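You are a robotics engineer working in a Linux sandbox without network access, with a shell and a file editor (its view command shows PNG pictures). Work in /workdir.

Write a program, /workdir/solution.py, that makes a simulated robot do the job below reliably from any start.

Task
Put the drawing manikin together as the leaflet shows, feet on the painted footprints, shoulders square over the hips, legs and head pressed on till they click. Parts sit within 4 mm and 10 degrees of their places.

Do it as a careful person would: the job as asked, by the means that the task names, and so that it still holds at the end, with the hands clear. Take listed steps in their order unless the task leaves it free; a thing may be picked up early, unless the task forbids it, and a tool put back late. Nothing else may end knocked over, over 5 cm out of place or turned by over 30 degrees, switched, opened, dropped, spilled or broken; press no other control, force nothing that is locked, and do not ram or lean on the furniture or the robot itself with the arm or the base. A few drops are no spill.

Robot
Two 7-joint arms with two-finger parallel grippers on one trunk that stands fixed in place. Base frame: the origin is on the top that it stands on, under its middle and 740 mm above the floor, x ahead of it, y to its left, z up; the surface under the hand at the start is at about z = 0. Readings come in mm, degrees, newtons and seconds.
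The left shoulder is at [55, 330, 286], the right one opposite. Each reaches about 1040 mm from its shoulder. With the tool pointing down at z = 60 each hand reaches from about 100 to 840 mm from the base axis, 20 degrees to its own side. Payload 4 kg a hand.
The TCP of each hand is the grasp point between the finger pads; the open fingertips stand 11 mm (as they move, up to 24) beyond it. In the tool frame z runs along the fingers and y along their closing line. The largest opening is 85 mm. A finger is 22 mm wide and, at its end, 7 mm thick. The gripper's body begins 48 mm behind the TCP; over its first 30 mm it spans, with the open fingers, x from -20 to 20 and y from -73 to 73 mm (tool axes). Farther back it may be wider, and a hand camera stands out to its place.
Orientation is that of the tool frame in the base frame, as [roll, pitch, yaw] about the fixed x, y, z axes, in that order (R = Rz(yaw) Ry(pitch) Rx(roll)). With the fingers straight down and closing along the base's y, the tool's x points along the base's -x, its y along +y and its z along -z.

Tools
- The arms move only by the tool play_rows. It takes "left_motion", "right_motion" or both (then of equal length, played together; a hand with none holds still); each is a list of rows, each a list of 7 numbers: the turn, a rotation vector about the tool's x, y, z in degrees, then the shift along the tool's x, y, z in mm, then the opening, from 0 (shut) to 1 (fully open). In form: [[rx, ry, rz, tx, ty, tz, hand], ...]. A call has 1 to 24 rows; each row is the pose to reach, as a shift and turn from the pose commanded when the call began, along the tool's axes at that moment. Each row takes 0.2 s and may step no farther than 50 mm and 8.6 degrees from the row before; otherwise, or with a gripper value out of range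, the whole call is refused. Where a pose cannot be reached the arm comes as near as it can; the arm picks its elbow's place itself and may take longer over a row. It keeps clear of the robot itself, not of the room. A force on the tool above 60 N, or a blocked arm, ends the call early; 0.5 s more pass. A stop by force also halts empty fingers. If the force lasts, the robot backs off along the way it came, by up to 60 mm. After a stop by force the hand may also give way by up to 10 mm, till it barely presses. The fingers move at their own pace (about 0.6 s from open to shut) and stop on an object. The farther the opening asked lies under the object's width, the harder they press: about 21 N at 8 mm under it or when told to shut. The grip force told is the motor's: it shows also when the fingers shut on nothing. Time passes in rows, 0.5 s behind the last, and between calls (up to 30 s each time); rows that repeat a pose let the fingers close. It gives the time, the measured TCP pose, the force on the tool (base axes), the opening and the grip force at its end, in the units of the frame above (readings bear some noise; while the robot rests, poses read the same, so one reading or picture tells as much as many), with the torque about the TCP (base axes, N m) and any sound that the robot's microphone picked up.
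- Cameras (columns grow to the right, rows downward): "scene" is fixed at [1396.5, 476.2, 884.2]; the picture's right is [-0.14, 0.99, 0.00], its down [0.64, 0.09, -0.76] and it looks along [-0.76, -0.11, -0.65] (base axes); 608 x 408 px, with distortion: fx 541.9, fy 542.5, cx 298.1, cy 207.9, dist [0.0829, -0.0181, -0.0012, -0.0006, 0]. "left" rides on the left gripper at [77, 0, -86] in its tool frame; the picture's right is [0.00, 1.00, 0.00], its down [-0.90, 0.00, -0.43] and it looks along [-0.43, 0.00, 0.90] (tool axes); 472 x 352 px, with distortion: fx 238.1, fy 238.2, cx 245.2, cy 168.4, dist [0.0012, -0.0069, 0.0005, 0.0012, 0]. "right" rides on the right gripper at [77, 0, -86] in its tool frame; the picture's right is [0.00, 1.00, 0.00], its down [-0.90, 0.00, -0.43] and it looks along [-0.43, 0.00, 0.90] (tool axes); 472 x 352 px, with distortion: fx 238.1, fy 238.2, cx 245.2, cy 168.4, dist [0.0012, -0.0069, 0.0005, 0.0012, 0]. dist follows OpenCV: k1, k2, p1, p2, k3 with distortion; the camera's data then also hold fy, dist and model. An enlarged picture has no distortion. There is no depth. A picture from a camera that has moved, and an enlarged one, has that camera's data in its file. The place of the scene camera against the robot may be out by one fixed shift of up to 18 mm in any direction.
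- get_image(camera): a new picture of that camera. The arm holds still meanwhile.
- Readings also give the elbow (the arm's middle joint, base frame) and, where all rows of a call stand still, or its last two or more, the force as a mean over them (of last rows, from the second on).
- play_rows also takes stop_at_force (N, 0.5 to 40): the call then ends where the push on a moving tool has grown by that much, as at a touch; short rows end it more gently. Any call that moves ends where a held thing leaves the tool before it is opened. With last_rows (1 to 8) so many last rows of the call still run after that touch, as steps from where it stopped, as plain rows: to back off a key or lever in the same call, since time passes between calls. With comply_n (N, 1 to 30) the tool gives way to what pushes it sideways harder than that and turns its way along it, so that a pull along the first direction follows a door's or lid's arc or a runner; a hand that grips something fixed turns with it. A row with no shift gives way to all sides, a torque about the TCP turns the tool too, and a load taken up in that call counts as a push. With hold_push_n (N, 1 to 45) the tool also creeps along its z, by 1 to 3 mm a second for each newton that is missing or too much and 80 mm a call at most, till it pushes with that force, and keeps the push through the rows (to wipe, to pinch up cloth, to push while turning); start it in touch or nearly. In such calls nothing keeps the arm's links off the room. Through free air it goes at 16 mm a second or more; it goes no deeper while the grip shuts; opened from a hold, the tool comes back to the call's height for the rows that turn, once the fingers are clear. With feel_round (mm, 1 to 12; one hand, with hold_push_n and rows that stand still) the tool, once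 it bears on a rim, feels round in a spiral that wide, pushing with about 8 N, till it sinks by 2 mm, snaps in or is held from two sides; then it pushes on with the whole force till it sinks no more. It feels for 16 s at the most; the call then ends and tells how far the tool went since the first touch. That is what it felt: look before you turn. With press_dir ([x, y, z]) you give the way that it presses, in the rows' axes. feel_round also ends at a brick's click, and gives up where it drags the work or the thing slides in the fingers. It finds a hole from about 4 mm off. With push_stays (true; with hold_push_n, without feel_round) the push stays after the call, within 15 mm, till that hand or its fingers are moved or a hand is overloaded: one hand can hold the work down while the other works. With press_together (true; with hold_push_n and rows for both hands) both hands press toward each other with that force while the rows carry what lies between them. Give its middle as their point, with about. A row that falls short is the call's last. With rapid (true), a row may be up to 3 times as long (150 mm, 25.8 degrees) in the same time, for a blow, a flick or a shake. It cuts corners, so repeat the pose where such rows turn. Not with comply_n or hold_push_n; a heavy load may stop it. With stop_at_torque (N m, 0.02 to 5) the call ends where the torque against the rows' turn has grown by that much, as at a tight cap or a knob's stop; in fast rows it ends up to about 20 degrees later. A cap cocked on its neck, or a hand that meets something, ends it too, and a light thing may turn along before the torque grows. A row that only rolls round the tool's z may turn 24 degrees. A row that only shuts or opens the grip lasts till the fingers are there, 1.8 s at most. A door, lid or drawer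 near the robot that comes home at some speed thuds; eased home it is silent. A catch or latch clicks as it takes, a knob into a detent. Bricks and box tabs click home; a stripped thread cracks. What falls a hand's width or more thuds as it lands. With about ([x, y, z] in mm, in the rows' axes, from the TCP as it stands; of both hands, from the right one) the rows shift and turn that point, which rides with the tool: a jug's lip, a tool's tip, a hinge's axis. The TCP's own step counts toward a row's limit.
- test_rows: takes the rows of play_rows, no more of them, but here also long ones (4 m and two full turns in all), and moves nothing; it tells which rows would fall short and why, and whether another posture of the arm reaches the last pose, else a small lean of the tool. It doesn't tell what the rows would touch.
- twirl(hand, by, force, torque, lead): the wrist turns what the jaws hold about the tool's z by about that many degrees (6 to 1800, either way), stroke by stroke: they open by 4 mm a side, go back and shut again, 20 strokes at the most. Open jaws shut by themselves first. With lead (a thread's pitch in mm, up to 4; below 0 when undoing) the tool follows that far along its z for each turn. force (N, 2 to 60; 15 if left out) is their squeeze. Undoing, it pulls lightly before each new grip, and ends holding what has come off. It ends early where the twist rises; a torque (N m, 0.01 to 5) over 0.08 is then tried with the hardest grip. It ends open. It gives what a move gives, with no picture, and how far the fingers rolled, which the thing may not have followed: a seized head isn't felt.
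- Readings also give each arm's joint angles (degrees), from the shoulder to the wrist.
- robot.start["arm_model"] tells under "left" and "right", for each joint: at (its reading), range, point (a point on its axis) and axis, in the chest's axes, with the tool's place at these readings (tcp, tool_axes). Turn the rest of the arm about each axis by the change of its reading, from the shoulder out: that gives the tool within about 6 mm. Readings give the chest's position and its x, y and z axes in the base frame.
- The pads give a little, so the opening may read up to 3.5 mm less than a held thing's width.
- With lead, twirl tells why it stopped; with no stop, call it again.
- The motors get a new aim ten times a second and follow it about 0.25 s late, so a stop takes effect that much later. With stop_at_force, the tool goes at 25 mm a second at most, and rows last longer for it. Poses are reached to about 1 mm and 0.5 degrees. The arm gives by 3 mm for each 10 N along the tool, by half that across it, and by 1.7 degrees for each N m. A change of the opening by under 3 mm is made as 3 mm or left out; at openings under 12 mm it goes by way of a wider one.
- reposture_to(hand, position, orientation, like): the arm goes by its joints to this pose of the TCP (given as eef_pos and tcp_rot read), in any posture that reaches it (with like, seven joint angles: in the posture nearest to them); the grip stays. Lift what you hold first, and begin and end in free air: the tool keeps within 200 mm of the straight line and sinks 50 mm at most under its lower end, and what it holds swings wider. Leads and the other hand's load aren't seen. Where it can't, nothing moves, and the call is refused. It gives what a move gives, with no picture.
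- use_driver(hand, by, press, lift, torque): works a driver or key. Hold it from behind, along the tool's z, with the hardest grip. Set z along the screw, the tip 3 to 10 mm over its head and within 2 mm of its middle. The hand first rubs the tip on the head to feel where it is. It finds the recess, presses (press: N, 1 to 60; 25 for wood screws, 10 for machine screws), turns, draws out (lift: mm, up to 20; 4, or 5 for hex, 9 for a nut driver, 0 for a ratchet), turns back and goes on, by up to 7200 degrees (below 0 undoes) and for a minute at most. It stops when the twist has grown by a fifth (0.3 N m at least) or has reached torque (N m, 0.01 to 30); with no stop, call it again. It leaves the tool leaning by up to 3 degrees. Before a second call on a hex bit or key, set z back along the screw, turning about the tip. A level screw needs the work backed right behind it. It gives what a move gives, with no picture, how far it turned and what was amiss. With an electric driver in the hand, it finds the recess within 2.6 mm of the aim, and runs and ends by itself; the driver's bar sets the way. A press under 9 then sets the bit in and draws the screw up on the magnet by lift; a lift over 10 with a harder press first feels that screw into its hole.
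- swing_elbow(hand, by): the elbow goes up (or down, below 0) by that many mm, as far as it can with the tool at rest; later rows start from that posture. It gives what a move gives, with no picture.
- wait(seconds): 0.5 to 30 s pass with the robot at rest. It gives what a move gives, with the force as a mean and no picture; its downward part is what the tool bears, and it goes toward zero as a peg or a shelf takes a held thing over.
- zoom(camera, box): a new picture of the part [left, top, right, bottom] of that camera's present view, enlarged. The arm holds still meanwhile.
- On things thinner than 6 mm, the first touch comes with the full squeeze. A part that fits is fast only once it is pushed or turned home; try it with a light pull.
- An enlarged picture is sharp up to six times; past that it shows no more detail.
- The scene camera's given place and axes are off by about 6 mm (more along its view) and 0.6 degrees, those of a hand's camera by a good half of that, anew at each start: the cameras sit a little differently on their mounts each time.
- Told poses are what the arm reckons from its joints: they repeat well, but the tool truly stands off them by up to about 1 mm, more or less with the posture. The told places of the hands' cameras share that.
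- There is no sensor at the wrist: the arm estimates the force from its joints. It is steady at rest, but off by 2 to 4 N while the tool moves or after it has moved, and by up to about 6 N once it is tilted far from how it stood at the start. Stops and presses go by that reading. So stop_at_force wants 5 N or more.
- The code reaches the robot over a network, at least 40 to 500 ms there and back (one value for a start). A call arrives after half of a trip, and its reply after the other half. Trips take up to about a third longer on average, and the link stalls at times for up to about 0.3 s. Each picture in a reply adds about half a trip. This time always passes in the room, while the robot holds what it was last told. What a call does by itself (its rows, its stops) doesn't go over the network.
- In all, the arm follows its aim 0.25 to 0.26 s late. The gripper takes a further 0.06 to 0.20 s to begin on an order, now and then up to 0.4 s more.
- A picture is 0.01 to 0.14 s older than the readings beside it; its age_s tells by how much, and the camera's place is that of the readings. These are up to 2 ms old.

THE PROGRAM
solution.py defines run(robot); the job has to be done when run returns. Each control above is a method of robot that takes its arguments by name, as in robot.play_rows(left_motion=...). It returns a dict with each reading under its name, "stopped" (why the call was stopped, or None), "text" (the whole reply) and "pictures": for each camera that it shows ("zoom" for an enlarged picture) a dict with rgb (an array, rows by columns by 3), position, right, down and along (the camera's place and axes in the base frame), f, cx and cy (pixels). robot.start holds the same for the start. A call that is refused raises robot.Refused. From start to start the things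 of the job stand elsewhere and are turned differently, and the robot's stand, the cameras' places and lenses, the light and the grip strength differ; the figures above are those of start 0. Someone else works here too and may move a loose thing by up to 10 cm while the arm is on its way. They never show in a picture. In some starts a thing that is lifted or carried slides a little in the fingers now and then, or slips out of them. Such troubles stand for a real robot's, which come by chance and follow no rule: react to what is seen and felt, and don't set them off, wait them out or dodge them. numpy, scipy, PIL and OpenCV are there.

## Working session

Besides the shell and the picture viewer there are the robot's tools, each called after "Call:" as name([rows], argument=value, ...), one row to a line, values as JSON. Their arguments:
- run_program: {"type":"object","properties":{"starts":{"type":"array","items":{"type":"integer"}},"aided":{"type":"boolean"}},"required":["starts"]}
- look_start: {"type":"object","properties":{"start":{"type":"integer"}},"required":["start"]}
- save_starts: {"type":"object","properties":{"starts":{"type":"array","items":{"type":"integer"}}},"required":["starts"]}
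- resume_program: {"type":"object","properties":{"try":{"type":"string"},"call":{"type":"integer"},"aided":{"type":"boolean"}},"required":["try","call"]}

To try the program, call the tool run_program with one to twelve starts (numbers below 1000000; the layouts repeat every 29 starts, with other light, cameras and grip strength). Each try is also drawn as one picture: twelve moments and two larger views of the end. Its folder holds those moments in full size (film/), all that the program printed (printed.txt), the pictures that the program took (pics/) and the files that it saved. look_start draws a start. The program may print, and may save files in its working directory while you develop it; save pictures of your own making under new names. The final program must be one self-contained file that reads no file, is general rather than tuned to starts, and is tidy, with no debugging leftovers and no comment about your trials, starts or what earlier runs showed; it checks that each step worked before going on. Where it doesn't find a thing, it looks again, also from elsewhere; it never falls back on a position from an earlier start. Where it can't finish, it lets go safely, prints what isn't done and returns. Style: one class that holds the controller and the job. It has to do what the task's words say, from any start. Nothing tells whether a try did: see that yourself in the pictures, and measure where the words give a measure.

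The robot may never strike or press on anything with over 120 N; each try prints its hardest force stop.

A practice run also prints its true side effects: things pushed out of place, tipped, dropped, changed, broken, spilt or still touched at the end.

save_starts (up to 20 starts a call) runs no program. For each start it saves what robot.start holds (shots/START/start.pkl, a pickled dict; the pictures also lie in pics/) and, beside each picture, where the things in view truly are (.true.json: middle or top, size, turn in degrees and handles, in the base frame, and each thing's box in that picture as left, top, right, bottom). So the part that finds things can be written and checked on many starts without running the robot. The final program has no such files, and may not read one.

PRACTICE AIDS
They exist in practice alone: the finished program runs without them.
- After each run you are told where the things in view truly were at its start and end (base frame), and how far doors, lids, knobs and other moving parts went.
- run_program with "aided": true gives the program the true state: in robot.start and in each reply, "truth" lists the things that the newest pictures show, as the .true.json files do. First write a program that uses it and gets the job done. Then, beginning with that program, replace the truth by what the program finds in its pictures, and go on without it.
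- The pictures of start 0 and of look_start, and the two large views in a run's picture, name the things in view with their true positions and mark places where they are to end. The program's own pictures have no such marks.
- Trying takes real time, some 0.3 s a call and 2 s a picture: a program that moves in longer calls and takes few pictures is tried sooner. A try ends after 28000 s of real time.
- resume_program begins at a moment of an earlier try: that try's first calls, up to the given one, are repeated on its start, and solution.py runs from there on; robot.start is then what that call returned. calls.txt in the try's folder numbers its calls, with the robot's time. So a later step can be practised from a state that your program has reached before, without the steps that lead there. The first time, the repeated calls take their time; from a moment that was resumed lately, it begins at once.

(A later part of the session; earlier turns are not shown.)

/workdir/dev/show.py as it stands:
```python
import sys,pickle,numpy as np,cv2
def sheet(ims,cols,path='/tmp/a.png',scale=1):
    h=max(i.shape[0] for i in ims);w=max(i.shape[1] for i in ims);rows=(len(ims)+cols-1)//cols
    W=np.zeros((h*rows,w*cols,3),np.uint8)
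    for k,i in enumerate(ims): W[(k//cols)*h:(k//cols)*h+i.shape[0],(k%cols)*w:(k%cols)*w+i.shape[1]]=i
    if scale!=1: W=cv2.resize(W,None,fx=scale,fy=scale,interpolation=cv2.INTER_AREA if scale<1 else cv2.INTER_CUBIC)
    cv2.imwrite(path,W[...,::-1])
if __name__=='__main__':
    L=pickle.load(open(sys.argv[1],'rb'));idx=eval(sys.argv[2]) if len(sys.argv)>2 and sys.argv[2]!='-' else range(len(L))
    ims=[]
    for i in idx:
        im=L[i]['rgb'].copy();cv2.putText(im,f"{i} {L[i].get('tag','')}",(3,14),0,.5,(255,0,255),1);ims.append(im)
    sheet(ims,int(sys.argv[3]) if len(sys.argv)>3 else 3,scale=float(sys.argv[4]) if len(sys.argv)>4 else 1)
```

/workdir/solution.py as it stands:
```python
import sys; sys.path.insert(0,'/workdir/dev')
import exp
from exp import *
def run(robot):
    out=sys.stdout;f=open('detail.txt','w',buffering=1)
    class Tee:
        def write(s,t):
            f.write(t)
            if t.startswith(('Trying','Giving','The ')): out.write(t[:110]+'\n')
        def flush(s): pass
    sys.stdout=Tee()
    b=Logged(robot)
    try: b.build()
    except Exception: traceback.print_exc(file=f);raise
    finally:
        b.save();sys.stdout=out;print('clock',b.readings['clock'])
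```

View /workdir/runs/014_start134/film.png

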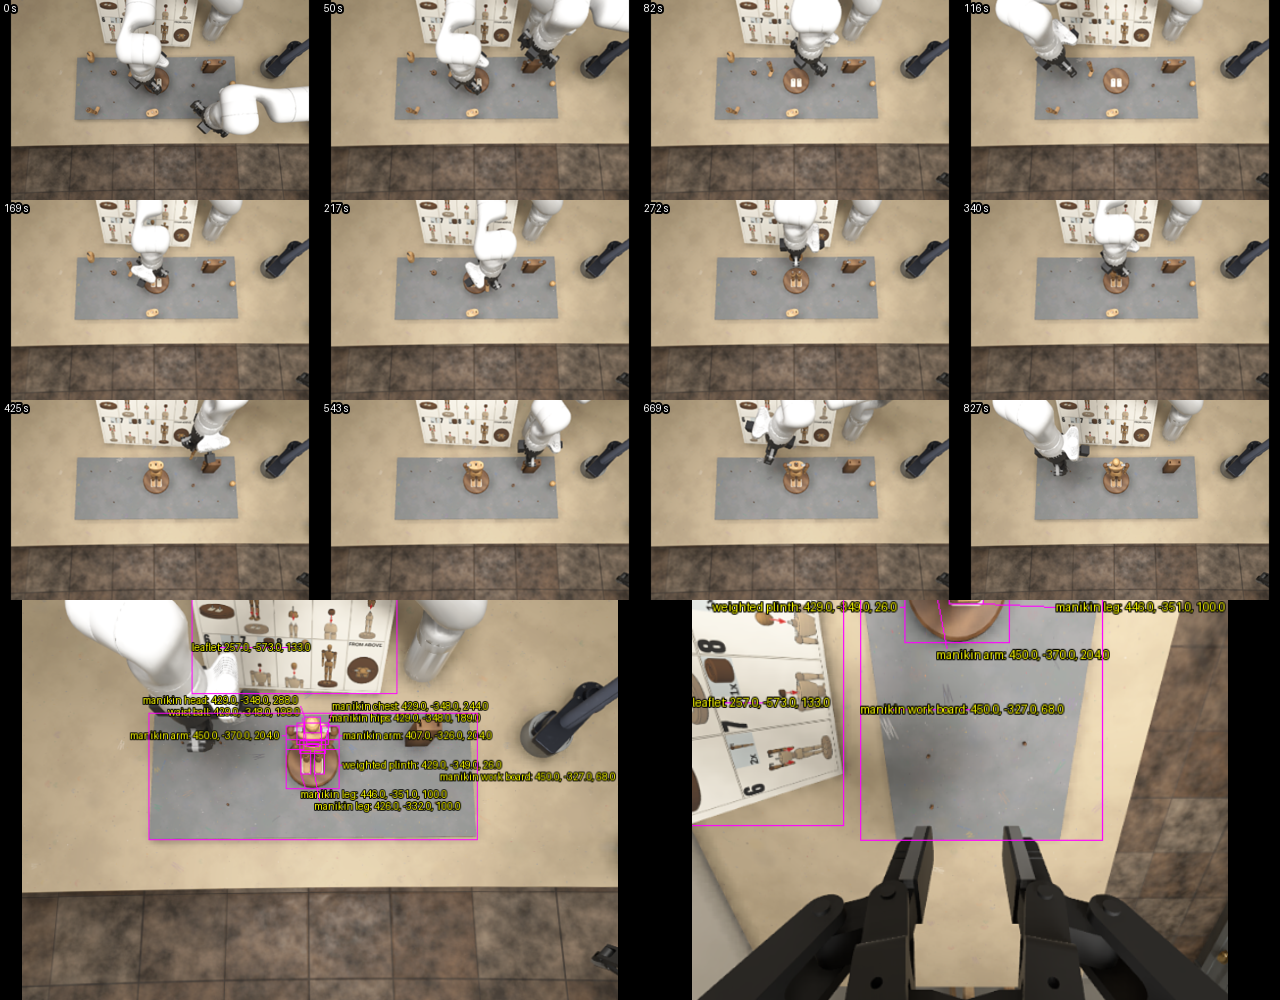

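```bash
cd /workdir; ls runs/014_start121 2>/dev/null; grep -vE " play | repo " runs/014_start134/detail.txt | cut -c1-170 | awk 'NR>12' | head -150
```

```text
detail.txt
log.pkl
pics
printed.txt
solution.py
       identify 21 [ -20. -126.   50.] ['chest'] -> ('chest', array([ -20. , -126.2,   37.2]), [-0.0, -0.0, 1.0], 1.73) 0.2
       identify 22 [-119.   80.   77.] ['leg'] -> ('leg', array([-118.8,   80. ,   78. ]), [-0.0, -0.01, 1.0], 1.54) 7.4
       identify 23 [175.   7.  16.] ['neck'] -> ('neck', array([175.3,   7.3,  16.1]), [0.0, -0.0, 1.0], 1.68) 0.2
       identify 25 [357.   8.  27.] ['head'] -> ('head', array([355. ,  11.1,  29.7]), [-0.0, -0.0, 1.0], 1.78) 11.6
       identify 26 [175.   7.  16.] ['neck'] -> ('neck', array([174.5,   7.9,  16.1]), [0.0, -0.0, 1.0], 1.64) 0.1
       identify 28 [-286. -119.   77.] ['leg'] -> ('leg', array([-283.1, -118.1,   77.6]), [0.0, 0.0, 1.0], 1.62) 0.3
       identify 29 [-315.  149.   40.] ['hips'] -> ('hips', array([-313.2,  149.2,   26.4]), [0.01, -0.0, 1.0], 1.68) 0.3
       identify 30 [ -20. -126.   50.] ['chest'] -> ('chest', array([ -19.2, -125.6,   36.7]), [-0.0, -0.0, 1.0], 1.78) 0.3
       identify 31 [-119.   80.   77.] ['leg'] -> ('leg', array([-117.4,   80.6,   77.9]), [-0.0, -0.0, 1.0], 1.51) 2.6
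       identify 32 [-201.   73.   20.] [] -> ('ball', array([-201.7,   71.9,   19.8]), [0.0, -0.0, 1.0], 1.74) 9.4
===== grip leg 2 ('cost', 51, 'width', 22.7, 'at', array([  0. ,  -0. , 119.1]), 'z', array([-0.,  0., -1.]), 'y', array([-0.9,  0.5,  0. ]), 'tilt', 0) 3.5
       identify 34 [-283. -118.   77.] ['leg'] -> ('leg', array([-282.3, -116.4,   77.8]), [0.0, 0.0, 1.0], 1.59) 0.3
       fit confirm 35 ['leg'] [-0.1  0.   0.2] [-0.1 -0.1 -0.5] 0.87
===== grip leg 2 ('cost', 42, 'width', 22.7, 'at', array([  0. ,  -0. , 119.1]), 'z', array([-0.,  0., -1.]), 'y', array([-0.9,  0.5,  0. ]), 'tilt', 0) 3.3
       fit confirm 36 ['leg'] [-1.   0.9  1.6] [ 0.1 -0.  -0.3] 0.68
       fit measure_hold 37 ['leg'] [ 0.3 -0.   0.5] [ 0.3 -0.2  2.5] 0.74
       fit measure_seat 38 ['plinth'] [ 0.8  1.7 -0.2] [ 0.1 -0.1 -0.1] 1.0
       fit measure_hold 39 ['leg'] [-0.2 -0.   0.2] [ 0.   0.  -1.6] 0.68
       fit measure_seat 40 ['plinth'] [ 0.2 -0.2  0.5] [-0.1 -0.  -0.2] 0.92
       fit measure_seat 41 ['plinth'] [-0.2 -0.4 -0.1] [ 0.  -0.1  0.3] 1.0
       fit inspect 41 ['leg'] [-0.   0.   0.7] [ 0.1 -0.1  0.8] 0.75
===== grip leg 1 ('cost', 23, 'width', 22.7, 'at', array([  0. ,  -0. , 119.1]), 'z', array([-0.,  0., -1.]), 'y', array([-0.5,  0.9,  0. ]), 'tilt', 0) 0.6
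       identify 43 [-117.   80.   77.] ['leg'] -> ('leg', array([-116.1,   79.3,   77.9]), [0.0, -0.0, 1.0], 1.47) 10.1
       identify 44 [-202.   72.   20.] ['ball'] -> ('ball', array([-200.5,   71. ,   19.9]), [0.0, -0.0, 1.0], 1.83) 0.1
       identify 45 [-219.   80.   20.] [] -> None 0.2
       fit confirm 46 ['leg'] [-0.2  0.1 -0. ] [ 0.1  0.1 -1.9] 0.74
===== grip leg 1 ('cost', 16, 'width', 22.7, 'at', array([  0. ,  -0. , 119.1]), 'z', array([-0.,  0., -1.]), 'y', array([-0.5,  0.9,  0. ]), 'tilt', 0) 0.3
       fit confirm 47 ['leg'] [ 0.2 -1.   2.2] [ 0.2  0.1 -0. ] 0.74
       fit measure_hold 48 ['leg'] [-0.  -0.1  0.5] [-0.1 -0.1  0.5] 0.83
       fit measure_seat 49 ['plinth'] [-0.1 -0.4 -0.4] [-0. -0.  0.] 1.0
       fit measure_hold 50 ['leg'] [-0.2  0.   0.2] [0.  0.1 0.1] 0.8
       fit measure_seat 51 ['plinth'] [ 0.2  0.1 -0.2] [-0.1  0.  -0.1] 0.95
       fit measure_seat 52 ['plinth'] [-0.2 -0.3  0.1] [ 0.  -0.  -0.2] 1.0
       fit inspect 52 ['leg'] [0.1 0.1 0.9] [ 0.1 -0.1 -1.5] 0.83
===== grip hips 2 ('cost', 55, 'width', 32, 'at', array([ 0. ,  0. , 25.4]), 'z', array([ 0., -0., -1.]), 'y', array([ 0., -1.,  0.]), 'tilt', 0) 0.4
       identify 54 [-313.  149.   39.] ['hips'] -> ('hips', array([-311.8,  149.2,   26.9]), [0.01, 0.0, 1.0], 1.64) 0.3
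       identify 55 [-201.   71.   20.] ['ball'] -> ('ball', array([-200.6,   71.7,   20.1]), [0.0, 0.0, 1.0], 1.91) 0.1
       identify 56 [-308.   81.   20.] [] -> None 0.2
       identify 57 [-220.   81.   20.] [] -> None 0.2
       fit confirm 58 ['hips'] [0.1 0.  0.2] [ 0.   0.1 -0. ] 0.72
===== grip hips 2 ('cost', 37, 'width', 32, 'at', array([ 0. ,  0. , 25.4]), 'z', array([ 0., -0., -1.]), 'y', array([ 0., -1.,  0.]), 'tilt', 0) 0.2
       fit confirm 59 ['hips'] [0.1 0.1 0. ] [-0.   0.  -0.1] 0.7
       fit measure_hold 60 ['hips'] [-0.2  0.   0.1] [ 0.6 -0.3 -0.2] 0.75
       fit measure_seat 61 ['leg', 'leg'] [-0.1  0.1  0.5] [0.2 0.5 0.3] 0.67
       fit measure_hold 62 ['hips'] [ 0.1 -0.  -0.1] [ 0.1 -0.   0. ] 0.75
       fit measure_seat 63 ['leg', 'leg'] [-0.1 -0.1 -0.2] [ 0.   0.  -0.3] 0.68
       fit measure_seat 64 ['leg', 'leg'] [ 0.6 -0.1  0. ] [-0.   0.  -0.2] 0.77
       fit inspect 64 ['hips'] [-0.2 -0.3  0.3] [-0.  -0.6  0.4] 0.66
===== grip ball 48 ('cost', 33, 'width', 27.5, 'at', array([-0. , -0. , 25.8]), 'z', array([ 0.,  0., -1.]), 'y', array([0.7, 0.7, 0. ]), 'tilt', 0) 1.1
       identify 66 [-201.   72.   20.] ['ball'] -> ('ball', array([-201.3,   71.7,   20. ]), [0.0, -0.0, 1.0], 1.69) 0.1
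       identify 67 [-198.  -65.   20.] [] -> None 0.4
       fit confirm 68 ['ball'] [-0.   0.   0.2] [-0.  -0.   0.3] 0.91
===== grip ball 48 ('cost', 29, 'width', 27.5, 'at', array([-0. , -0. , 25.8]), 'z', array([ 0.,  0., -1.]), 'y', array([0.7, 0.7, 0. ]), 'tilt', 0) 0.9
       fit confirm 69 ['ball'] [ 0.1  0.  -0.1] [-0.  -0.   0.1] 0.9
       fit measure_hold 70 ['ball'] [ 0.4  0.  -1.2] [ 0.4  0.2 -0.1] 0.95
       fit measure_seat 71 ['hips'] [-1.4  0.1 -0.1] [-0.2 -0.   0.1] 0.75
       fit measure_hold 72 ['ball'] [ 0.1 -0.  -0.2] [ 0.3 -0.  -0. ] 0.96
       fit measure_seat 73 ['hips'] [ 0.1  0.  -0.2] [-0.1  0.  -0. ] 0.7
       fit measure_seat 74 ['hips'] [ 0.1 -0.4  0.1] [ 0.  -0.  -0.5] 0.76
       fit inspect 74 ['ball'] [-0.1  0.2  0.4] [-0.3 -0.1 -0.3] 0.84
===== grip chest 2 ('cost', 32, 'width', 33.8, 'at', array([ 0. ,  0. , 48.3]), 'z', array([ 0., -0., -1.]), 'y', array([ 0., -1.,  0.]), 'tilt', 0) 0.3
       identify 76 [ -19. -126.   49.] ['chest'] -> ('chest', array([ -18.7, -125.3,   36.7]), [-0.0, 0.0, 1.0], 1.87) 0.1
       fit confirm 77 ['chest'] [ 0.1 -0.  -0. ] [-0.   0.  -0.1] 0.97
===== grip chest 2 ('cost', 23, 'width', 33.8, 'at', array([ 0. ,  0. , 48.3]), 'z', array([ 0., -0., -1.]), 'y', array([ 0., -1.,  0.]), 'tilt', 0) 0.2
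       fit confirm 78 ['chest'] [-0.2  0.   0.3] [0.1 0.1 0.1] 0.88
       fit measure_hold 79 ['chest'] [-0.3  0.   0.1] [ 0.4 -0.2 -0.1] 0.9
       fit measure_seat 80 ['hips', 'ball'] [-0.   1.2  0.2] [ 0.1 -0.2 -0.1] 0.74
       fit measure_hold 81 ['chest'] [ 0.1  0.  -0.1] [ 0.   0.1 -0. ] 0.87
       fit measure_seat 82 ['hips', 'ball'] [ 0.2 -0.2  0.7] [ 0.  -0.1 -0.2] 0.75
       fit measure_seat 83 ['hips', 'ball'] [-0.3 -0.2 -0. ] [0.  0.  0.7] 0.72
       fit inspect 83 ['chest'] [ 0.1 -0.1 -1. ] [-0.1  0.4 -0.6] 0.81
===== grip arm 2 ('cost', 80, 'width', 18.8, 'at', array([20.5,  0. , 14.3]), 'z', array([ 0., -0., -1.]), 'y', array([ 0., -1.,  0.]), 'tilt', 3) 0.5
       identify 85 [355.  11.  30.] ['head'] -> ('head', array([356.1,  11. ,  30. ]), [0.0, 0.0, 1.0], 1.77) 0.1
       identify 86 [174.   8.  16.] ['neck'] -> ('neck', array([174.8,   7.9,  16.1]), [0.0, -0.0, 1.0], 1.88) 0.1
       fit confirm 87 ['arm'] [-0.9 -0.7  0.4] [-0.4 -0.1 -0.4] 0.63
===== grip arm 2 ('cost', 43, 'width', 18.8, 'at', array([20.5,  0. ,  9.3]), 'z', array([ 0., -0., -1.]), 'y', array([ 0., -1.,  0.]), 'tilt', 3) 0.5
       fit confirm 88 ['arm'] [-0.1  0.3  0.5] [-0.1 -0.   0.1] 0.53
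       fit measure_hold 89 ['arm'] [-0.2  0.   0.4] [ 0.2  1.5 -3.2] 0.83
       fit measure_seat 90 ['chest'] [ 0.4  0.4 -0.1] [-0.   0.1  0.2] 0.85
       fit measure_hold 91 ['arm'] [ 0.2 -0.1 -0.1] [ 0.2 -3.2  0.4] 0.66
       fit measure_seat 92 ['chest'] [ 0.2 -0.2  0.3] [ 0.   0.1 -0.4] 0.85
       fit measure_seat 93 ['chest'] [-0.7 -0.2 -0.3] [-0.  -0.1 -0.7] 0.92
       fit inspect 93 ['arm'] [-0.  -0.  -0.4] [ 0.7  1.8 -0.2] 0.55
===== grip arm 1 ('cost', 79, 'width', 18.8, 'at', array([20.5,  0. , 14.3]), 'z', array([ 0., -0., -1.]), 'y', array([ 0., -1.,  0.]), 'tilt', 3) 0.4
       identify 95 [356.  11.  30.] ['head'] -> ('head', array([357.4,  10.3,  30. ]), [0.0, 0.0, 1.0], 1.77) 0.1
       identify 96 [175.   8.  16.] ['neck'] -> ('neck', array([176.5,   7.3,  16.2]), [0.0, -0.0, 1.0], 1.63) 0.1
       fit confirm 97 ['arm'] [-0.8 -0.6  0.4] [0.3 0.3 0.7] 0.66
===== grip arm 1 ('cost', 61, 'width', 18.8, 'at', array([20.5,  0. , 14.3]), 'z', array([ 0., -0., -1.]), 'y', array([ 0., -1.,  0.]), 'tilt', 3) 0.3
       fit confirm 98 ['arm'] [ 0.5 -0.1  1.2] [0.  0.5 1. ] 0.41
Trying again: the arm is not where it was.
       fit measure_seat 99 ['chest'] [ 0.6 -0.3 -0.5] [-0.   0.  -0.1] 0.76
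       fit inspect 99 ['arm'] [ 0.2 -0.   5.5] [ 0.   0.2 -1.1] 0.13
       fit check_rack 101 ['arm'] [ 0. -0.  0.] [ 0. -0.  0.] 0.07
       fit check_rack 102 ['arm'] [-0.9  0.2  0. ] [ 0.9 -0.5 -0. ] 0.49
       identify 103 [176.   7.  16.] ['neck'] -> ('neck', array([177.7,   6.1,  16.3]), [0.0, -0.0, 1.0], 1.79) 0.1
       identify 105 [357.  10.  30.] ['head'] -> ('head', array([359.5,   9.7,  30.2]), [0.0, 0.0, 1.0], 1.78) 0.1
       fit check_rack 107 ['arm'] [-0.  -0.2 -0. ] [ 0. -0.  0.] 0.05
       fit check_rack 108 ['arm'] [-0.5 -0.6  0.3] [-0.   0.4  0.8] 0.64
       identify 109 [178.   6.  16.] ['neck'] -> ('neck', array([177.1,   6.8,  16. ]), [0.0, -0.0, 1.0], 1.61) 0.1
       identify 110 [359.  10.  30.] ['head'] -> ('head', array([358. ,   9.9,  29.6]), [0.0, 0.0, 1.0], 1.77) 0.1
===== grip arm 1 ('cost', 164, 'width', 18.8, 'at', array([29.6, -0. , 11.8]), 'z', array([-0.5,  0. , -0.9]), 'y', array([0., 1., 0.]), 'tilt', 33) 0.3
       identify 112 [177.   7.  16.] ['neck'] -> ('neck', array([174.7,   7.9,  16.1]), [0.0, -0.0, 1.0], 1.76) 0.1
       identify 113 [358.  10.  30.] ['head'] -> ('head', array([354.8,  11.3,  29.4]), [0.0, 0.0, 1.0], 1.87) 0.1
       fit confirm 114 ['arm'] [ 0.7 -1.6 -0.2] [-0.5 -0.2 -1. ] 0.78
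===== grip arm 1 ('cost', 79, 'width', 18.8, 'at', array([20.5, -0. ,  5.3]), 'z', array([ 0.,  0., -1.]), 'y', array([0., 1., 0.]), 'tilt', 3) 0.5
       fit confirm 115 ['arm'] [-0.   0.2 -0.7] [-0.1 -0.1 -0.1] 0.77
       fit measure_hold 116 ['arm'] [-0.1  0.  -0.5] [ 0.4 -3.4  0.4] 0.8
       fit measure_seat 117 ['chest'] [-0.   0.1 -0.4] [-0.1 -0.1 -0. ] 0.8
       fit measure_hold 118 ['arm'] [ 0.4 -0.  -0.3] [ 0.1  0.2 -0.1] 0.77
       fit measure_seat 119 ['chest'] [ 0.1 -0.3 -0.7] [ 0.  -0.1  0.3] 0.79
       fit measure_seat 120 ['chest'] [0.3 0.1 0.2] [-0.1  0.  -0.3] 0.72
       fit inspect 120 ['arm'] [ 0.1 -0.1 -1.2] [ 0.1 -0.1 -0.4] 0.87
===== grip neck 72 ('cost', 42, 'width', 15, 'at', array([ 0. ,  0. , 25.9]), 'z', array([-0., -0., -1.]), 'y', array([-0.7, -0.7,  0. ]), 'tilt', 0) 0.7
       identify 122 [175.   8.  16.] ['neck'] -> ('neck', array([176.2,   7.6,  16.3]), [0.0, -0.0, 1.0], 1.85) 0.1
       fit confirm 123 ['neck'] [ 0.  -0.1  0.3] [-0.  -0.   0.6] 0.99
===== grip neck 72 ('cost', 38, 'width', 15, 'at', array([ 0. ,  0. , 25.9]), 'z', array([-0., -0., -1.]), 'y', array([-0.7, -0.7,  0. ]), 'tilt', 0) 0.5
       fit confirm 124 ['neck'] [-0.1  0.2 -0.1] [-0.  -0.   0.7] 0.97
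       fit measure_hold 125 ['neck'] [-0.6 -0.1 -0.8] [-0.1 -0.5  0. ] 1.0
       fit measure_seat 126 ['chest'] [-0.2 -0.1  0.4] [-0.1  0.1 -0.1] 0.77
       fit measure_hold 127 ['neck'] [ 0.4  0.  -0.5] [-0.1 -0.3  0.1] 0.96
       fit measure_seat 128 ['chest'] [-0.1  0.  -0. ] [-0.1  0.   0.1] 0.71
       fit measure_seat 129 ['chest'] [ 0.5  0.2 -0. ] [-0.   0.1  0.4] 0.76
       fit inspect 129 ['neck'] [ 0.  -0.1  7.1] [ 0.5  0.1 -0.1] 0.35
       fit measure_seat 130 ['chest'] [ 0.1 -0.3 -0.1] [-0.  -0.  -0.1] 0.76
       fit inspect 130 ['neck'] [-0.   0.   0.4] [-0.   0.  -0.2] 0.0
       fit measure_seat 131 ['chest'] [-0.3 -0.3  0.1] [-0.  0.  0.] 0.77
       fit inspect 131 ['neck'] [-0.  -0.   0.3] [ 0.1 -0.1 -0.2] 0.0
       fit measure_seat 132 ['chest'] [ 0.2  0.1 -0.5] [-0.   0.1 -0.1] 0.68
       fit inspect 132 ['neck'] [-0.  -0.1  0.3] [ 0.2 -0.1  0.2] 0.0
       identify 135 [355.  11.  29.] ['head'] -> ('head', array([358.4,   9.6,  30.4]), [0.0, 0.0, 1.0], 1.76) 0.1
       identify 140 [358.  10.  30.] ['head'] -> ('head', array([358.6,   9.1,  29.8]), [0.0, 0.0, 1.0], 1.76) 0.1
       identify 143 [359.   9.  30.] ['head'] -> ('head', array([357.6,  10.7,  29.7]), [0.0, 0.0, 1.0], 1.77) 0.1
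       identify 145 [-825. -100.   20.] [] -> None 4.6
       identify 146 [-830. -189.   20.] [] -> None 3.2
       identify 148 [358.  11.  30.] ['head'] -> ('head', array([354.5,  10.6,  30. ]), [0.0, 0.0, 1.0], 1.81) 0.1
The neck doesn't show clearly on its seat, but it went on and lies nowhere else.
===== grip head 12 ('cost', 44, 'width', 27, 'at', array([ 0. , -0. , 27.9]), 'z', array([-0.,  0., -1.]), 'y', array([-1.,  0.,  0.]), 'tilt', 0) 1.1
Trying again: the arm finds no way there.
===== grip head 12 ('cost', 47, 'width', 27, 'at', array([ 0. ,  0. , 27.9]), 'z', array([-0., -0., -1.]), 'y', array([-0.9, -0.5,  0. ]), 'tilt', 0) 1.3
Trying again: the arm finds no way there.
===== grip head 12 ('cost', 47, 'width', 27, 'at', array([ 0. , -0. , 27.9]), 'z', array([-0.,  0., -1.]), 'y', array([-0.9,  0.5,  0. ]), 'tilt', 0) 1.3
Trying again: the arm finds no way there.
===== grip head 12 ('cost', 50, 'width', 27, 'at', array([ 0. ,  0. , 27.9]), 'z', array([-0., -0., -1.]), 'y', array([-0.5, -0.9,  0. ]), 'tilt', 0) 1.4
Trying again: the arm finds no way there.
===== grip head 12 ('cost', 50, 'width', 27, 'at', array([ 0. , -0. , 27.9]), 'z', array([-0.,  0., -1.]), 'y', array([-0.5,  0.9,  0. ]), 'tilt', 0) 1.5
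Trying again: the arm finds no way there.
===== grip head 12 ('cost', 53, 'width', 27, 'at', array([-0. , -0. , 27.9]), 'z', array([ 0.,  0., -1.]), 'y', array([0., 1., 0.]), 'tilt', 0) 1.5
Trying again: the arm finds no way there.
===== grip head 12 ('cost', 53, 'width', 27, 'at', array([ 0. ,  0. , 27.9]), 'z', array([ 0., -0., -1.]), 'y', array([ 0., -1.,  0.]), 'tilt', 0) 1.4
Trying again: the arm finds no way there.
```

```bash
cd /workdir; ls -la --time-style=full-iso runs/014_start*/{solution.py,log.pkl,printed.txt,detail.txt} | awk '{print $7,$9,$5}'; cat runs/014_start121/printed.txt | tail -5; grep -vE "  fit |identify" runs/014_start121/detail.txt | tail -12 | cut -c1-200; nproc; uptime
```

```text
02:57:31.078168429 runs/014_start121/detail.txt 1807
02:57:39.180819906 runs/014_start121/log.pkl 6485156
02:57:39.180819906 runs/014_start121/printed.txt 899
02:11:44.324073559 runs/014_start121/solution.py 513
02:27:28.668861901 runs/014_start123/detail.txt 32497
02:27:28.782102556 runs/014_start123/log.pkl 59487865
02:27:28.782102556 runs/014_start123/printed.txt 169
02:11:43.184770007 runs/014_start123/solution.py 513
02:46:50.546731978 runs/014_start134/detail.txt 37318
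02:46:50.594145019 runs/014_start134/log.pkl 79464233
02:46:50.594145019 runs/014_start134/printed.txt 669
02:11:44.221496345 runs/014_start134/solution.py 513
Trying again: no leg is to be found.
Trying again: no leg is to be found.
Trying again: no leg is to be found.
Giving up: too many attempts have failed. Not done: leg put on, leg put on, hips put on, ball put on, chest pu
clock 60.8
Trying again: no leg is to be found.
Trying again: no leg is to be found.
Trying again: no leg is to be found.
Trying again: no leg is to be found.
Trying again: no leg is to be found.
Trying again: no leg is to be found.
Trying again: no leg is to be found.
Trying again: no leg is to be found.
Trying again: no leg is to be found.
Trying again: no leg is to be found.
Trying again: no leg is to be found.
Giving up: too many attempts have failed. Not done: leg put on, leg put on, hips put on, ball put on, chest put on, arm put on, arm put on, neck put on, head put on.
2
 02:58:56 up  6:08,  0 users,  load average: 0.29, 0.85, 1.33
```

```bash
cd /workdir; grep -nE "Trying|The |=====" runs/014_start123/detail.txt | cut -c1-100 | tail -22; grep -E " play | repo " runs/014_start134/detail.txt | tail -32 | cut -c1-150
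```

```text
71:===== grip leg 2 ('cost', 51, 'width', 22.7, 'at', array([  0. ,  -0. , 119.1]), 'z', array([-0.,
76:===== grip leg 2 ('cost', 47, 'width', 22.7, 'at', array([  0. ,  -0. , 119.1]), 'z', array([-0.,
97:===== grip leg 1 ('cost', 33, 'width', 22.7, 'at', array([ -0. ,   0. , 119.1]), 'z', array([ 0.,
102:===== grip leg 1 ('cost', 31, 'width', 22.7, 'at', array([ -0. ,   0. , 119.1]), 'z', array([ 0.
121:===== grip hips 2 ('cost', 63, 'width', 32, 'at', array([-0. , -0. , 25.4]), 'z', array([ 0.,  0
127:===== grip hips 2 ('cost', 38, 'width', 32, 'at', array([-0. , -0. , 25.4]), 'z', array([ 0.,  0
145:===== grip ball 48 ('cost', 34, 'width', 27.5, 'at', array([-0. ,  0. , 25.8]), 'z', array([ 0.,
150:===== grip ball 48 ('cost', 28, 'width', 27.5, 'at', array([-0. ,  0. , 25.8]), 'z', array([ 0.,
168:===== grip chest 2 None 0.0
169:===== grip chest 2 ('cost', 27, 'width', 33.8, 'at', array([ 0. ,  0. , 48.3]), 'z', array([ 0.,
177:===== grip chest 2 ('cost', 26, 'width', 33.8, 'at', array([ 0. ,  0. , 48.3]), 'z', array([ 0.,
195:===== grip arm 2 ('cost', 58, 'width', 18.8, 'at', array([20.5,  0. , 14.3]), 'z', array([ 0., -
206:===== grip arm 2 ('cost', 20, 'width', 18.8, 'at', array([20.5,  0. ,  5.3]), 'z', array([ 0., -
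224:===== grip arm 1 ('cost', 35, 'width', 18.8, 'at', array([20.5, -0. , 14.3]), 'z', array([ 0.,  
229:===== grip arm 1 ('cost', 156, 'width', 18.8, 'at', array([34.5, -0. , 10. ]), 'z', array([-0.7,
250:===== grip neck 72 ('cost', 52, 'width', 15, 'at', array([-0. ,  0. , 25.9]), 'z', array([ 0., -
254:Trying again: the neck is not where it was.
260:===== grip neck 72 ('cost', 43, 'width', 15, 'at', array([-0. ,  0. , 25.9]), 'z', array([ 0., -
264:===== grip neck 72 ('cost', 39, 'width', 15, 'at', array([-0. ,  0. , 25.9]), 'z', array([ 0., -
291:===== grip head 12 ('cost', 29, 'width', 27, 'at', array([-0. ,  0. , 27.9]), 'z', array([ 0., -
297:===== grip head 12 ('cost', 22, 'width', 27, 'at', array([-0. ,  0. , 27.9]), 'z', array([ 0., -
316:The manikin is put together.
 649.7 play r 6  [ 376.4 -278.   269.7] q [-136  -24 -109  102  -31   87  -24] F [ 0.1 -1.1  0.7] w 85.3 0.1 
 654.7 play r 11  [ 610.2 -446.8  305.7] q [-152  -42 -108   72  -32   76  -25] F [ 0.6 -0.5 -1.4] w 84.8 0.2 
 658.1 play r 8  [ 501.  -186.6  302.2] q [-125  -36 -108   79  -34   88  -46] F [ 0.3 -0.2  0.9] w 85.3 0.1 
 661.4 play r 7  [ 671.7 -358.3  300.7] q [-168  -52 -119   38  -46  104  -38] F [-0.7 -0.4 -0.8] w 84.8 0.1 
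 665.3 play r 9  [ 332.  -357.   302.9] q [-95 -14 -72 110 -14  76 -32] F [0.2 0.  0.2] w 85.3 0.0 
 669.1 play r 5  [ 456.2 -446.   306.4] q [-129  -23  -97  100  -15   62  -27] F [-0.8 -0.8 -0.5] w 84.8 0.0 
 673.1 play r 10  [325.1 -85.5 268.2] q [-100  -23 -105  105  -39   80  -54] F [0.1 0.  1.1] w 84.8 0.0 
 680.5 play r 21  [ 691.4 -453.   267.9] q [-159  -60  -88   64  -68   87 -164] F [-1.4  1.5 -1. ] w 84.8 0.1 
 707.5 repo r 0  [ 361.1 -260.9  360.2] q [-98 -29 -71  96 -27  94  -4] F [ 0.3 -0.8  1.5] w 85.3 0.1 
 712.6 repo r 0  [ 277.7 -250.8  396.1] q [-62 -24 -48  99 -18  97  74] F [0.8 0.  0.4] w 85.3 0.1 
 717.9 repo r 0  [ 127.2 -160.3  305.9] q [-42 -29 -46 121 -29  97 153] F [ 0.6 -0.3  1.4] w 84.8 0.0 
 719.2 play r 2  [ 127.3 -160.4  305.9] q [-40 -28 -46 121 -28  96 152] F [ 0.7 -0.4  1.5] w 84.8 0.1 
 738.4 repo r 0  [ 127.8 -209.   305.7] q [ 61 -24   1 124   0  80 159] F [-0.6  0.1  0.8] w 84.8 0.1 
 742.9 repo r 0  [ 369.6 -444.3  305.2] q [ 91 -33  78 104  32  84 161] F [-0.1  0.2  1.6] w 85.3 0.2 
 746.1 repo r 0  [ 558.7 -508.9  297.7] q [131 -40 124  67  32  88 165] F [ 0.8 -0.6  0.7] w 84.8 0.1 
 748.4 repo r 0  [ 583.9 -651.2  302. ] q [132 -51 129  40  38 100 168] F [-0.2  0.7  0.2] w 84.8 0.1 
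 749.8 play r 2  [ 583.8 -650.3  302.2] q [132 -51 129  39  38 101 168] F [ 0.2 -0.1  0.6] w 84.8 0.1 
 782.2 play r 4  [ 551.7 -630.5  370.5] q [131 -45 128  38  36 107 168] F [ 1.  -1.2  1.1] w 41.6 0.0 
 787.6 repo r 0  [257.3 -68.6 369.8] q [150 -35  84  94   5  87  84] F [ 0.9 -1.3  2. ] w 41.6 0.1 
 790.4 play r 9  [256.6 -70.3 112.8] q [162 -53 110 120  27  49  85] F [ 0.1 -1.5  3.1] w 41.6 0.1 
 795.5 play r 3  [ 226.  -102.3   99. ] q [159 -52 110 128  29  44  84] F [-0.6 -1.2  3.3] w 41.6 0.2 
 800.1 play r 14 {'stop_at_force': 9} [195.1 -85.1  38.3] q [170 -57 122 132  38  30  78] F [ 0.4 -2.2  3.4] w 41.6 0.1 
 801.7 play r 1  [195.4 -85.2  38.5] q [170 -56 122 132  38  30  78] F [ 0.4 -2.5  3.3] w 26.5 23.7 
 803.6 play r 5  [196.  -85.4  73.3] q [166 -53 116 131  32  35  80] F [-0.1 -2.4  1.9] w 26.5 23.9 
 807.9 play r 12  [ 470.3 -325.7  348.1] q [134 -50  99  66  20 109 106] F [ 0.  -0.4  2.9] w 26.5 23.8 
 811.1 play r 3  [ 432.3 -351.8  332.8] q [125 -49  96  76  20 106 108] F [-1.  -0.9  2.6] w 26.5 23.5 
 814.9 play r 6 {'stop_at_force': 8} [ 432.7 -352.3  310.7] q [124 -50  97  79  21 103 108] F [-0.7 -1.7  3.2] w 26.5 24.2 
 817.4 play r 8 {'stop_at_force': 7} [ 432.5 -351.8  303.1] q [124 -51  97  80  21 102 108] F [-0.5 -1.8  2.9] w 26.5 24.1 ["stopped in row 7 (right h
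 819.3 play r 5 {'hold_push_n': 22} [ 432.2 -351.8  297.5] q [124 -51  97  80  22 101 108] F [ 0.2 -2.  19.1] w 26.5 24.5 ['heard: snap']
 821.6 play r 1  [ 432.1 -351.8  297.6] q [124 -51  96  80  22 101 108] F [-0.1 -1.5  3.1] w 34.1 0.1 
 823.3 play r 4  [ 451.4 -372.5  338. ] q [127 -51  96  69  22 110 110] F [-1.2 -1.5  1.7] w 34.1 0.0 
 826.7 play r 5  [ 561.3 -457.8  337.7] q [132 -46 100  63  46 102 120] F [0.2 0.1 0.6] w 34.1 0.0 
```

```bash
cd /workdir; head -20 runs/014_start121/detail.txt | cut -c1-200; head -12 runs/014_start123/detail.txt | cut -c1-200; sed -n 163,172p runs/014_start123/detail.txt | cut -c1-200;  sed -n 248,262p runs/014_start123/detail.txt | cut -c1-200; python3 dev/show.py runs/014_start121/log.pkl - 4 0.7; ls runs/014_start121/pics | head -30
```

```text
  14.7 play l 6  [ 251.2 -222.4  301.9] q [ 75  40   9  50  -6  91 112] F [ 2.2 -0.1  0.1] w 85.3 0.2 
       fit find_workplace 4 ['board', 'plinth', 'rack', 'arm', 'arm'] [-0.4  0.4  0.2] [0. 0. 1.] 0.89
       identify 6 [ 114. -149.   20.] [] -> ('chest', array([ 124.3, -133.2,   36.9]), [-0.0, -0.0, 1.0], 1.72) 13.9
       identify 7 [-184.  128.   20.] [] -> ('ball', array([-182.1,  127.1,   20.1]), [0.0, -0.0, 1.0], 1.83) 5.7
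       identify 8 [150. 150.  20.] [] -> ('head', array([152.6, 148.8,  26.9]), [-0.0, 0.0, -1.0], 1.79) 10.8
       identify 9 [109.  65.  20.] [] -> ('neck', array([108.4,  64.1,  16.1]), [-0.0, 0.0, 1.0], 1.81) 2.5
  55.3 play l 23  [327.8  35.1 316.3] q [ 88  16  53  92 -13  78 -37] F [ 0.  -2.9  1.8] w 85.3 0.1 
  60.8 play l 23  [401.  280.5 329.9] q [  76   29  103   99  -28   89 -150] F [ 0.4 -1.9  1. ] w 85.3 0.0 
Trying again: no leg is to be found.
Trying again: no leg is to be found.
Trying again: no leg is to be found.
Trying again: no leg is to be found.
Trying again: no leg is to be found.
Trying again: no leg is to be found.
Trying again: no leg is to be found.
Trying again: no leg is to be found.
Trying again: no leg is to be found.
Trying again: no leg is to be found.
Trying again: no leg is to be found.
Trying again: no leg is to be found.
  13.3 play r 6  [336.2 189.6 307.2] q [ 53  41   0  49 -18  92  97] F [-0.6 -0.1  1.8] w 85.2 0.1 
       fit find_workplace 4 ['board', 'plinth', 'rack', 'arm', 'arm'] [-0.2 -2.   0.2] [-0.  0. -1.] 0.93
       identify 6 [-366.   34.   20.] [] -> ('leg', array([-339.1,   31.4,   78.3]), [0.0, 0.0, 1.0], 1.51) 5.3
       identify 7 [-120.   41.   20.] [] -> ('chest', array([-124.9,   39.4,   40.4]), [0.02, -0.0, 1.0], 1.71) 8.6
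       identify 8 [-126. -161.   20.] [] -> ('leg', array([-133.6, -132.6,   78.2]), [0.0, -0.0, 1.0], 1.46) 5.1
       identify 9 [-370. -105.   20.] [] -> ('hips', array([-368.1, -104.5,   26.9]), [-0.0, -0.0, 1.0], 1.68) 15.6
       identify 10 [129. -63.  20.] [] -> ('ball', array([129.2, -63.4,  19.9]), [-0.0, -0.0, 1.0], 1.65) 5.1
       identify 11 [161. 129.  20.] [] -> ('head', array([162.1, 129. ,  29.7]), [-0.0, 0.0, 1.0], 1.7) 8.0
       identify 12 [ -21. -110.   20.] [] -> ('neck', array([ -18. , -110.9,   16.1]), [-0.0, -0.0, 1.0], 1.81) 4.7
  69.0 play r 22  [369.7 -56.1 318.6] q [ 66  19  43  86 -20  85 -44] F [0.8 0.5 1.9] w 85.2 0.0 
  73.9 play r 21  [ 399.7 -280.   328.9] q [  78   21   95   99  -21   83 -161] F [1.2 0.  1.6] w 85.2 0.0 
  75.7 play l 4  [316.4 311.4 270.2] q [ 70 -28  38 131  31  59 133] F [ 0.4 -0.4  2. ] w 85.2 0.0 
 358.6 play l 19 {'stop_at_force': 7} [429.8 349.2 213.9] q [-151  -20 -132  106  -18   62   55] F [-0.5 -0.3  5.3] w 27.3 25.8 
 360.2 play l 1  [429.7 349.2 213.8] q [-151  -21 -132  106  -18   62   55] F [-0.2 -0.1  0.7] w 34.7 0.0 
 361.6 play l 4  [430.3 350.  267.2] q [-148  -17 -129  100  -14   71   52] F [0.  0.5 1.2] w 34.7 0.1 
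       fit measure_seat 60 ['hips'] [ 0.1 -0.2  0.1] [-0.1 -0.   0.2] 0.7
       fit inspect 60 ['ball'] [-0.  -0.1  0.6] [ 0.1 -0.   0.7] 0.86
===== grip chest 2 None 0.0
===== grip chest 2 ('cost', 27, 'width', 33.8, 'at', array([ 0. ,  0. , 48.3]), 'z', array([ 0., -0., -1.]), 'y', array([ 0., -1.,  0.]), 'tilt', 1) 0.2
 366.5 play l 3  [430.5 350.6 309.7] q [-147  -15 -129   94  -12   78   50] F [0.8 0.2 0.4] w 48.0 0.1 
 370.7 repo l 0  [315.1 227.1 309.6] q [-73 -21 -68 109 -20  79  31] F [1.2 0.5 0.5] w 48.0 0.2 
 372.6 play l 6  [314.5 226.1 143.5] q [-103  -26 -102  130  -36   49   46] F [1.4 0.1 0.8] w 48.0 0.1 
       fit measure_seat 91 ['chest'] [ 0.2  0.1 -0.2] [0.1 0.  0.1] 0.92
       fit inspect 91 ['arm'] [ 0.1 -0.2 -1.1] [-0.7  0.3  0.2] 0.64
===== grip neck 72 ('cost', 52, 'width', 15, 'at', array([-0. ,  0. , 25.9]), 'z', array([ 0., -0., -1.]), 'y', array([ 0.7, -0.7,  0. ]), 'tilt', 0) 1.0
 501.4 play l 8  [548.6 206.1 120.4] q [ 154  -66   97   92   66   83 -110] F [ 1.9  0.8 -0.3] w 29.1 0.0 
       identify 93 [ -17. -110.   16.] ['neck'] -> None 3.7
       identify 94 [ -14. -110.   20.] [] -> None 1.6
Trying again: the neck is not where it was.
 509.1 play l 9  [431.4 354.  400.1] q [120 -39  73  83  38 106 -99] F [ 0.8  0.5 -0.4] w 85.2 0.1 
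       fit measure_seat 95 ['chest'] [ 0.6  0.2 -0.5] [-0.  -0.1  0.2] 0.82
       fit inspect 95 ['neck'] [ 0. -0. -0.] [ 0.  0. -0.] 0.0
 511.6 play l 5  [545.  287.8 291. ] q [ 144  -49   93   78   50   96 -103] F [ 1.2  0.3 -0.3] w 85.2 0.1 
       identify 97 [ -14. -108.   20.] [] -> ('neck', array([ -15.5, -108.7,   16.1]), [0.0, 0.0, 1.0], 1.72) 2.4
===== grip neck 72 ('cost', 43, 'width', 15, 'at', array([-0. ,  0. , 25.9]), 'z', array([ 0., -0., -1.]), 'y', array([ 1., -0.,  0.]), 'tilt', 0) 0.9
 518.1 play l 6  [469.7 240.8 122.1] q [ 146  -51  106  109   55   66 -147] F [1.  1.2 0.1] w 29.4 0.1 
       identify 99 [ -16. -109.   16.] ['neck'] -> ('neck', array([ -16. , -109.8,   16.4]), [-0.0, 0.0, 1.0], 1.88) 0.1
000_left.json
000_left.png
000_right.json
000_right.png
000_scene.json
000_scene.png
001_zoom.json
001_zoom.png
002_zoom.json
002_zoom.png
003_zoom.json
003_zoom.png
006_zoom.json
006_zoom.png
007_zoom.json
007_zoom.png
008_zoom.json
008_zoom.png
009_zoom.json
009_zoom.png
010_zoom.json
010_zoom.png
011_zoom.json
011_zoom.png
013_zoom.json
013_zoom.png
015_zoom.json
015_zoom.png
021_zoom.json
021_zoom.png
```

View /tmp/a.png

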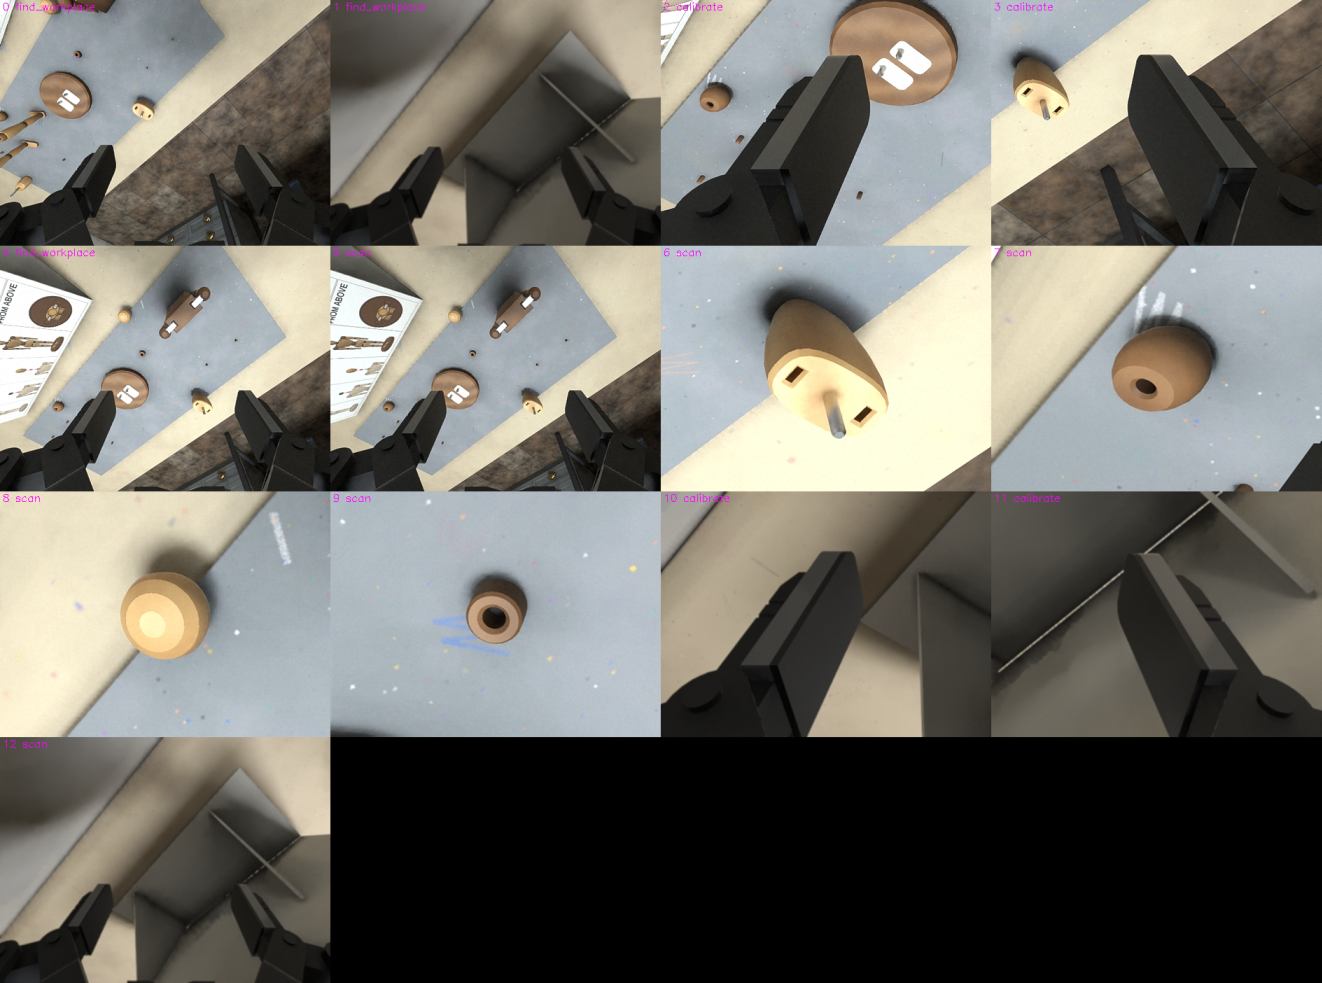

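Call:
save_starts(starts=[121,88,134])

```text
shots/121: start.pkl, pics/000_scene.true.json, pics/000_right.true.json, pics/000_left.true.json
shots/88: start.pkl, pics/000_scene.true.json, pics/000_right.true.json, pics/000_left.true.json
shots/134: start.pkl, pics/000_scene.true.json, pics/000_right.true.json, pics/000_left.true.json
```

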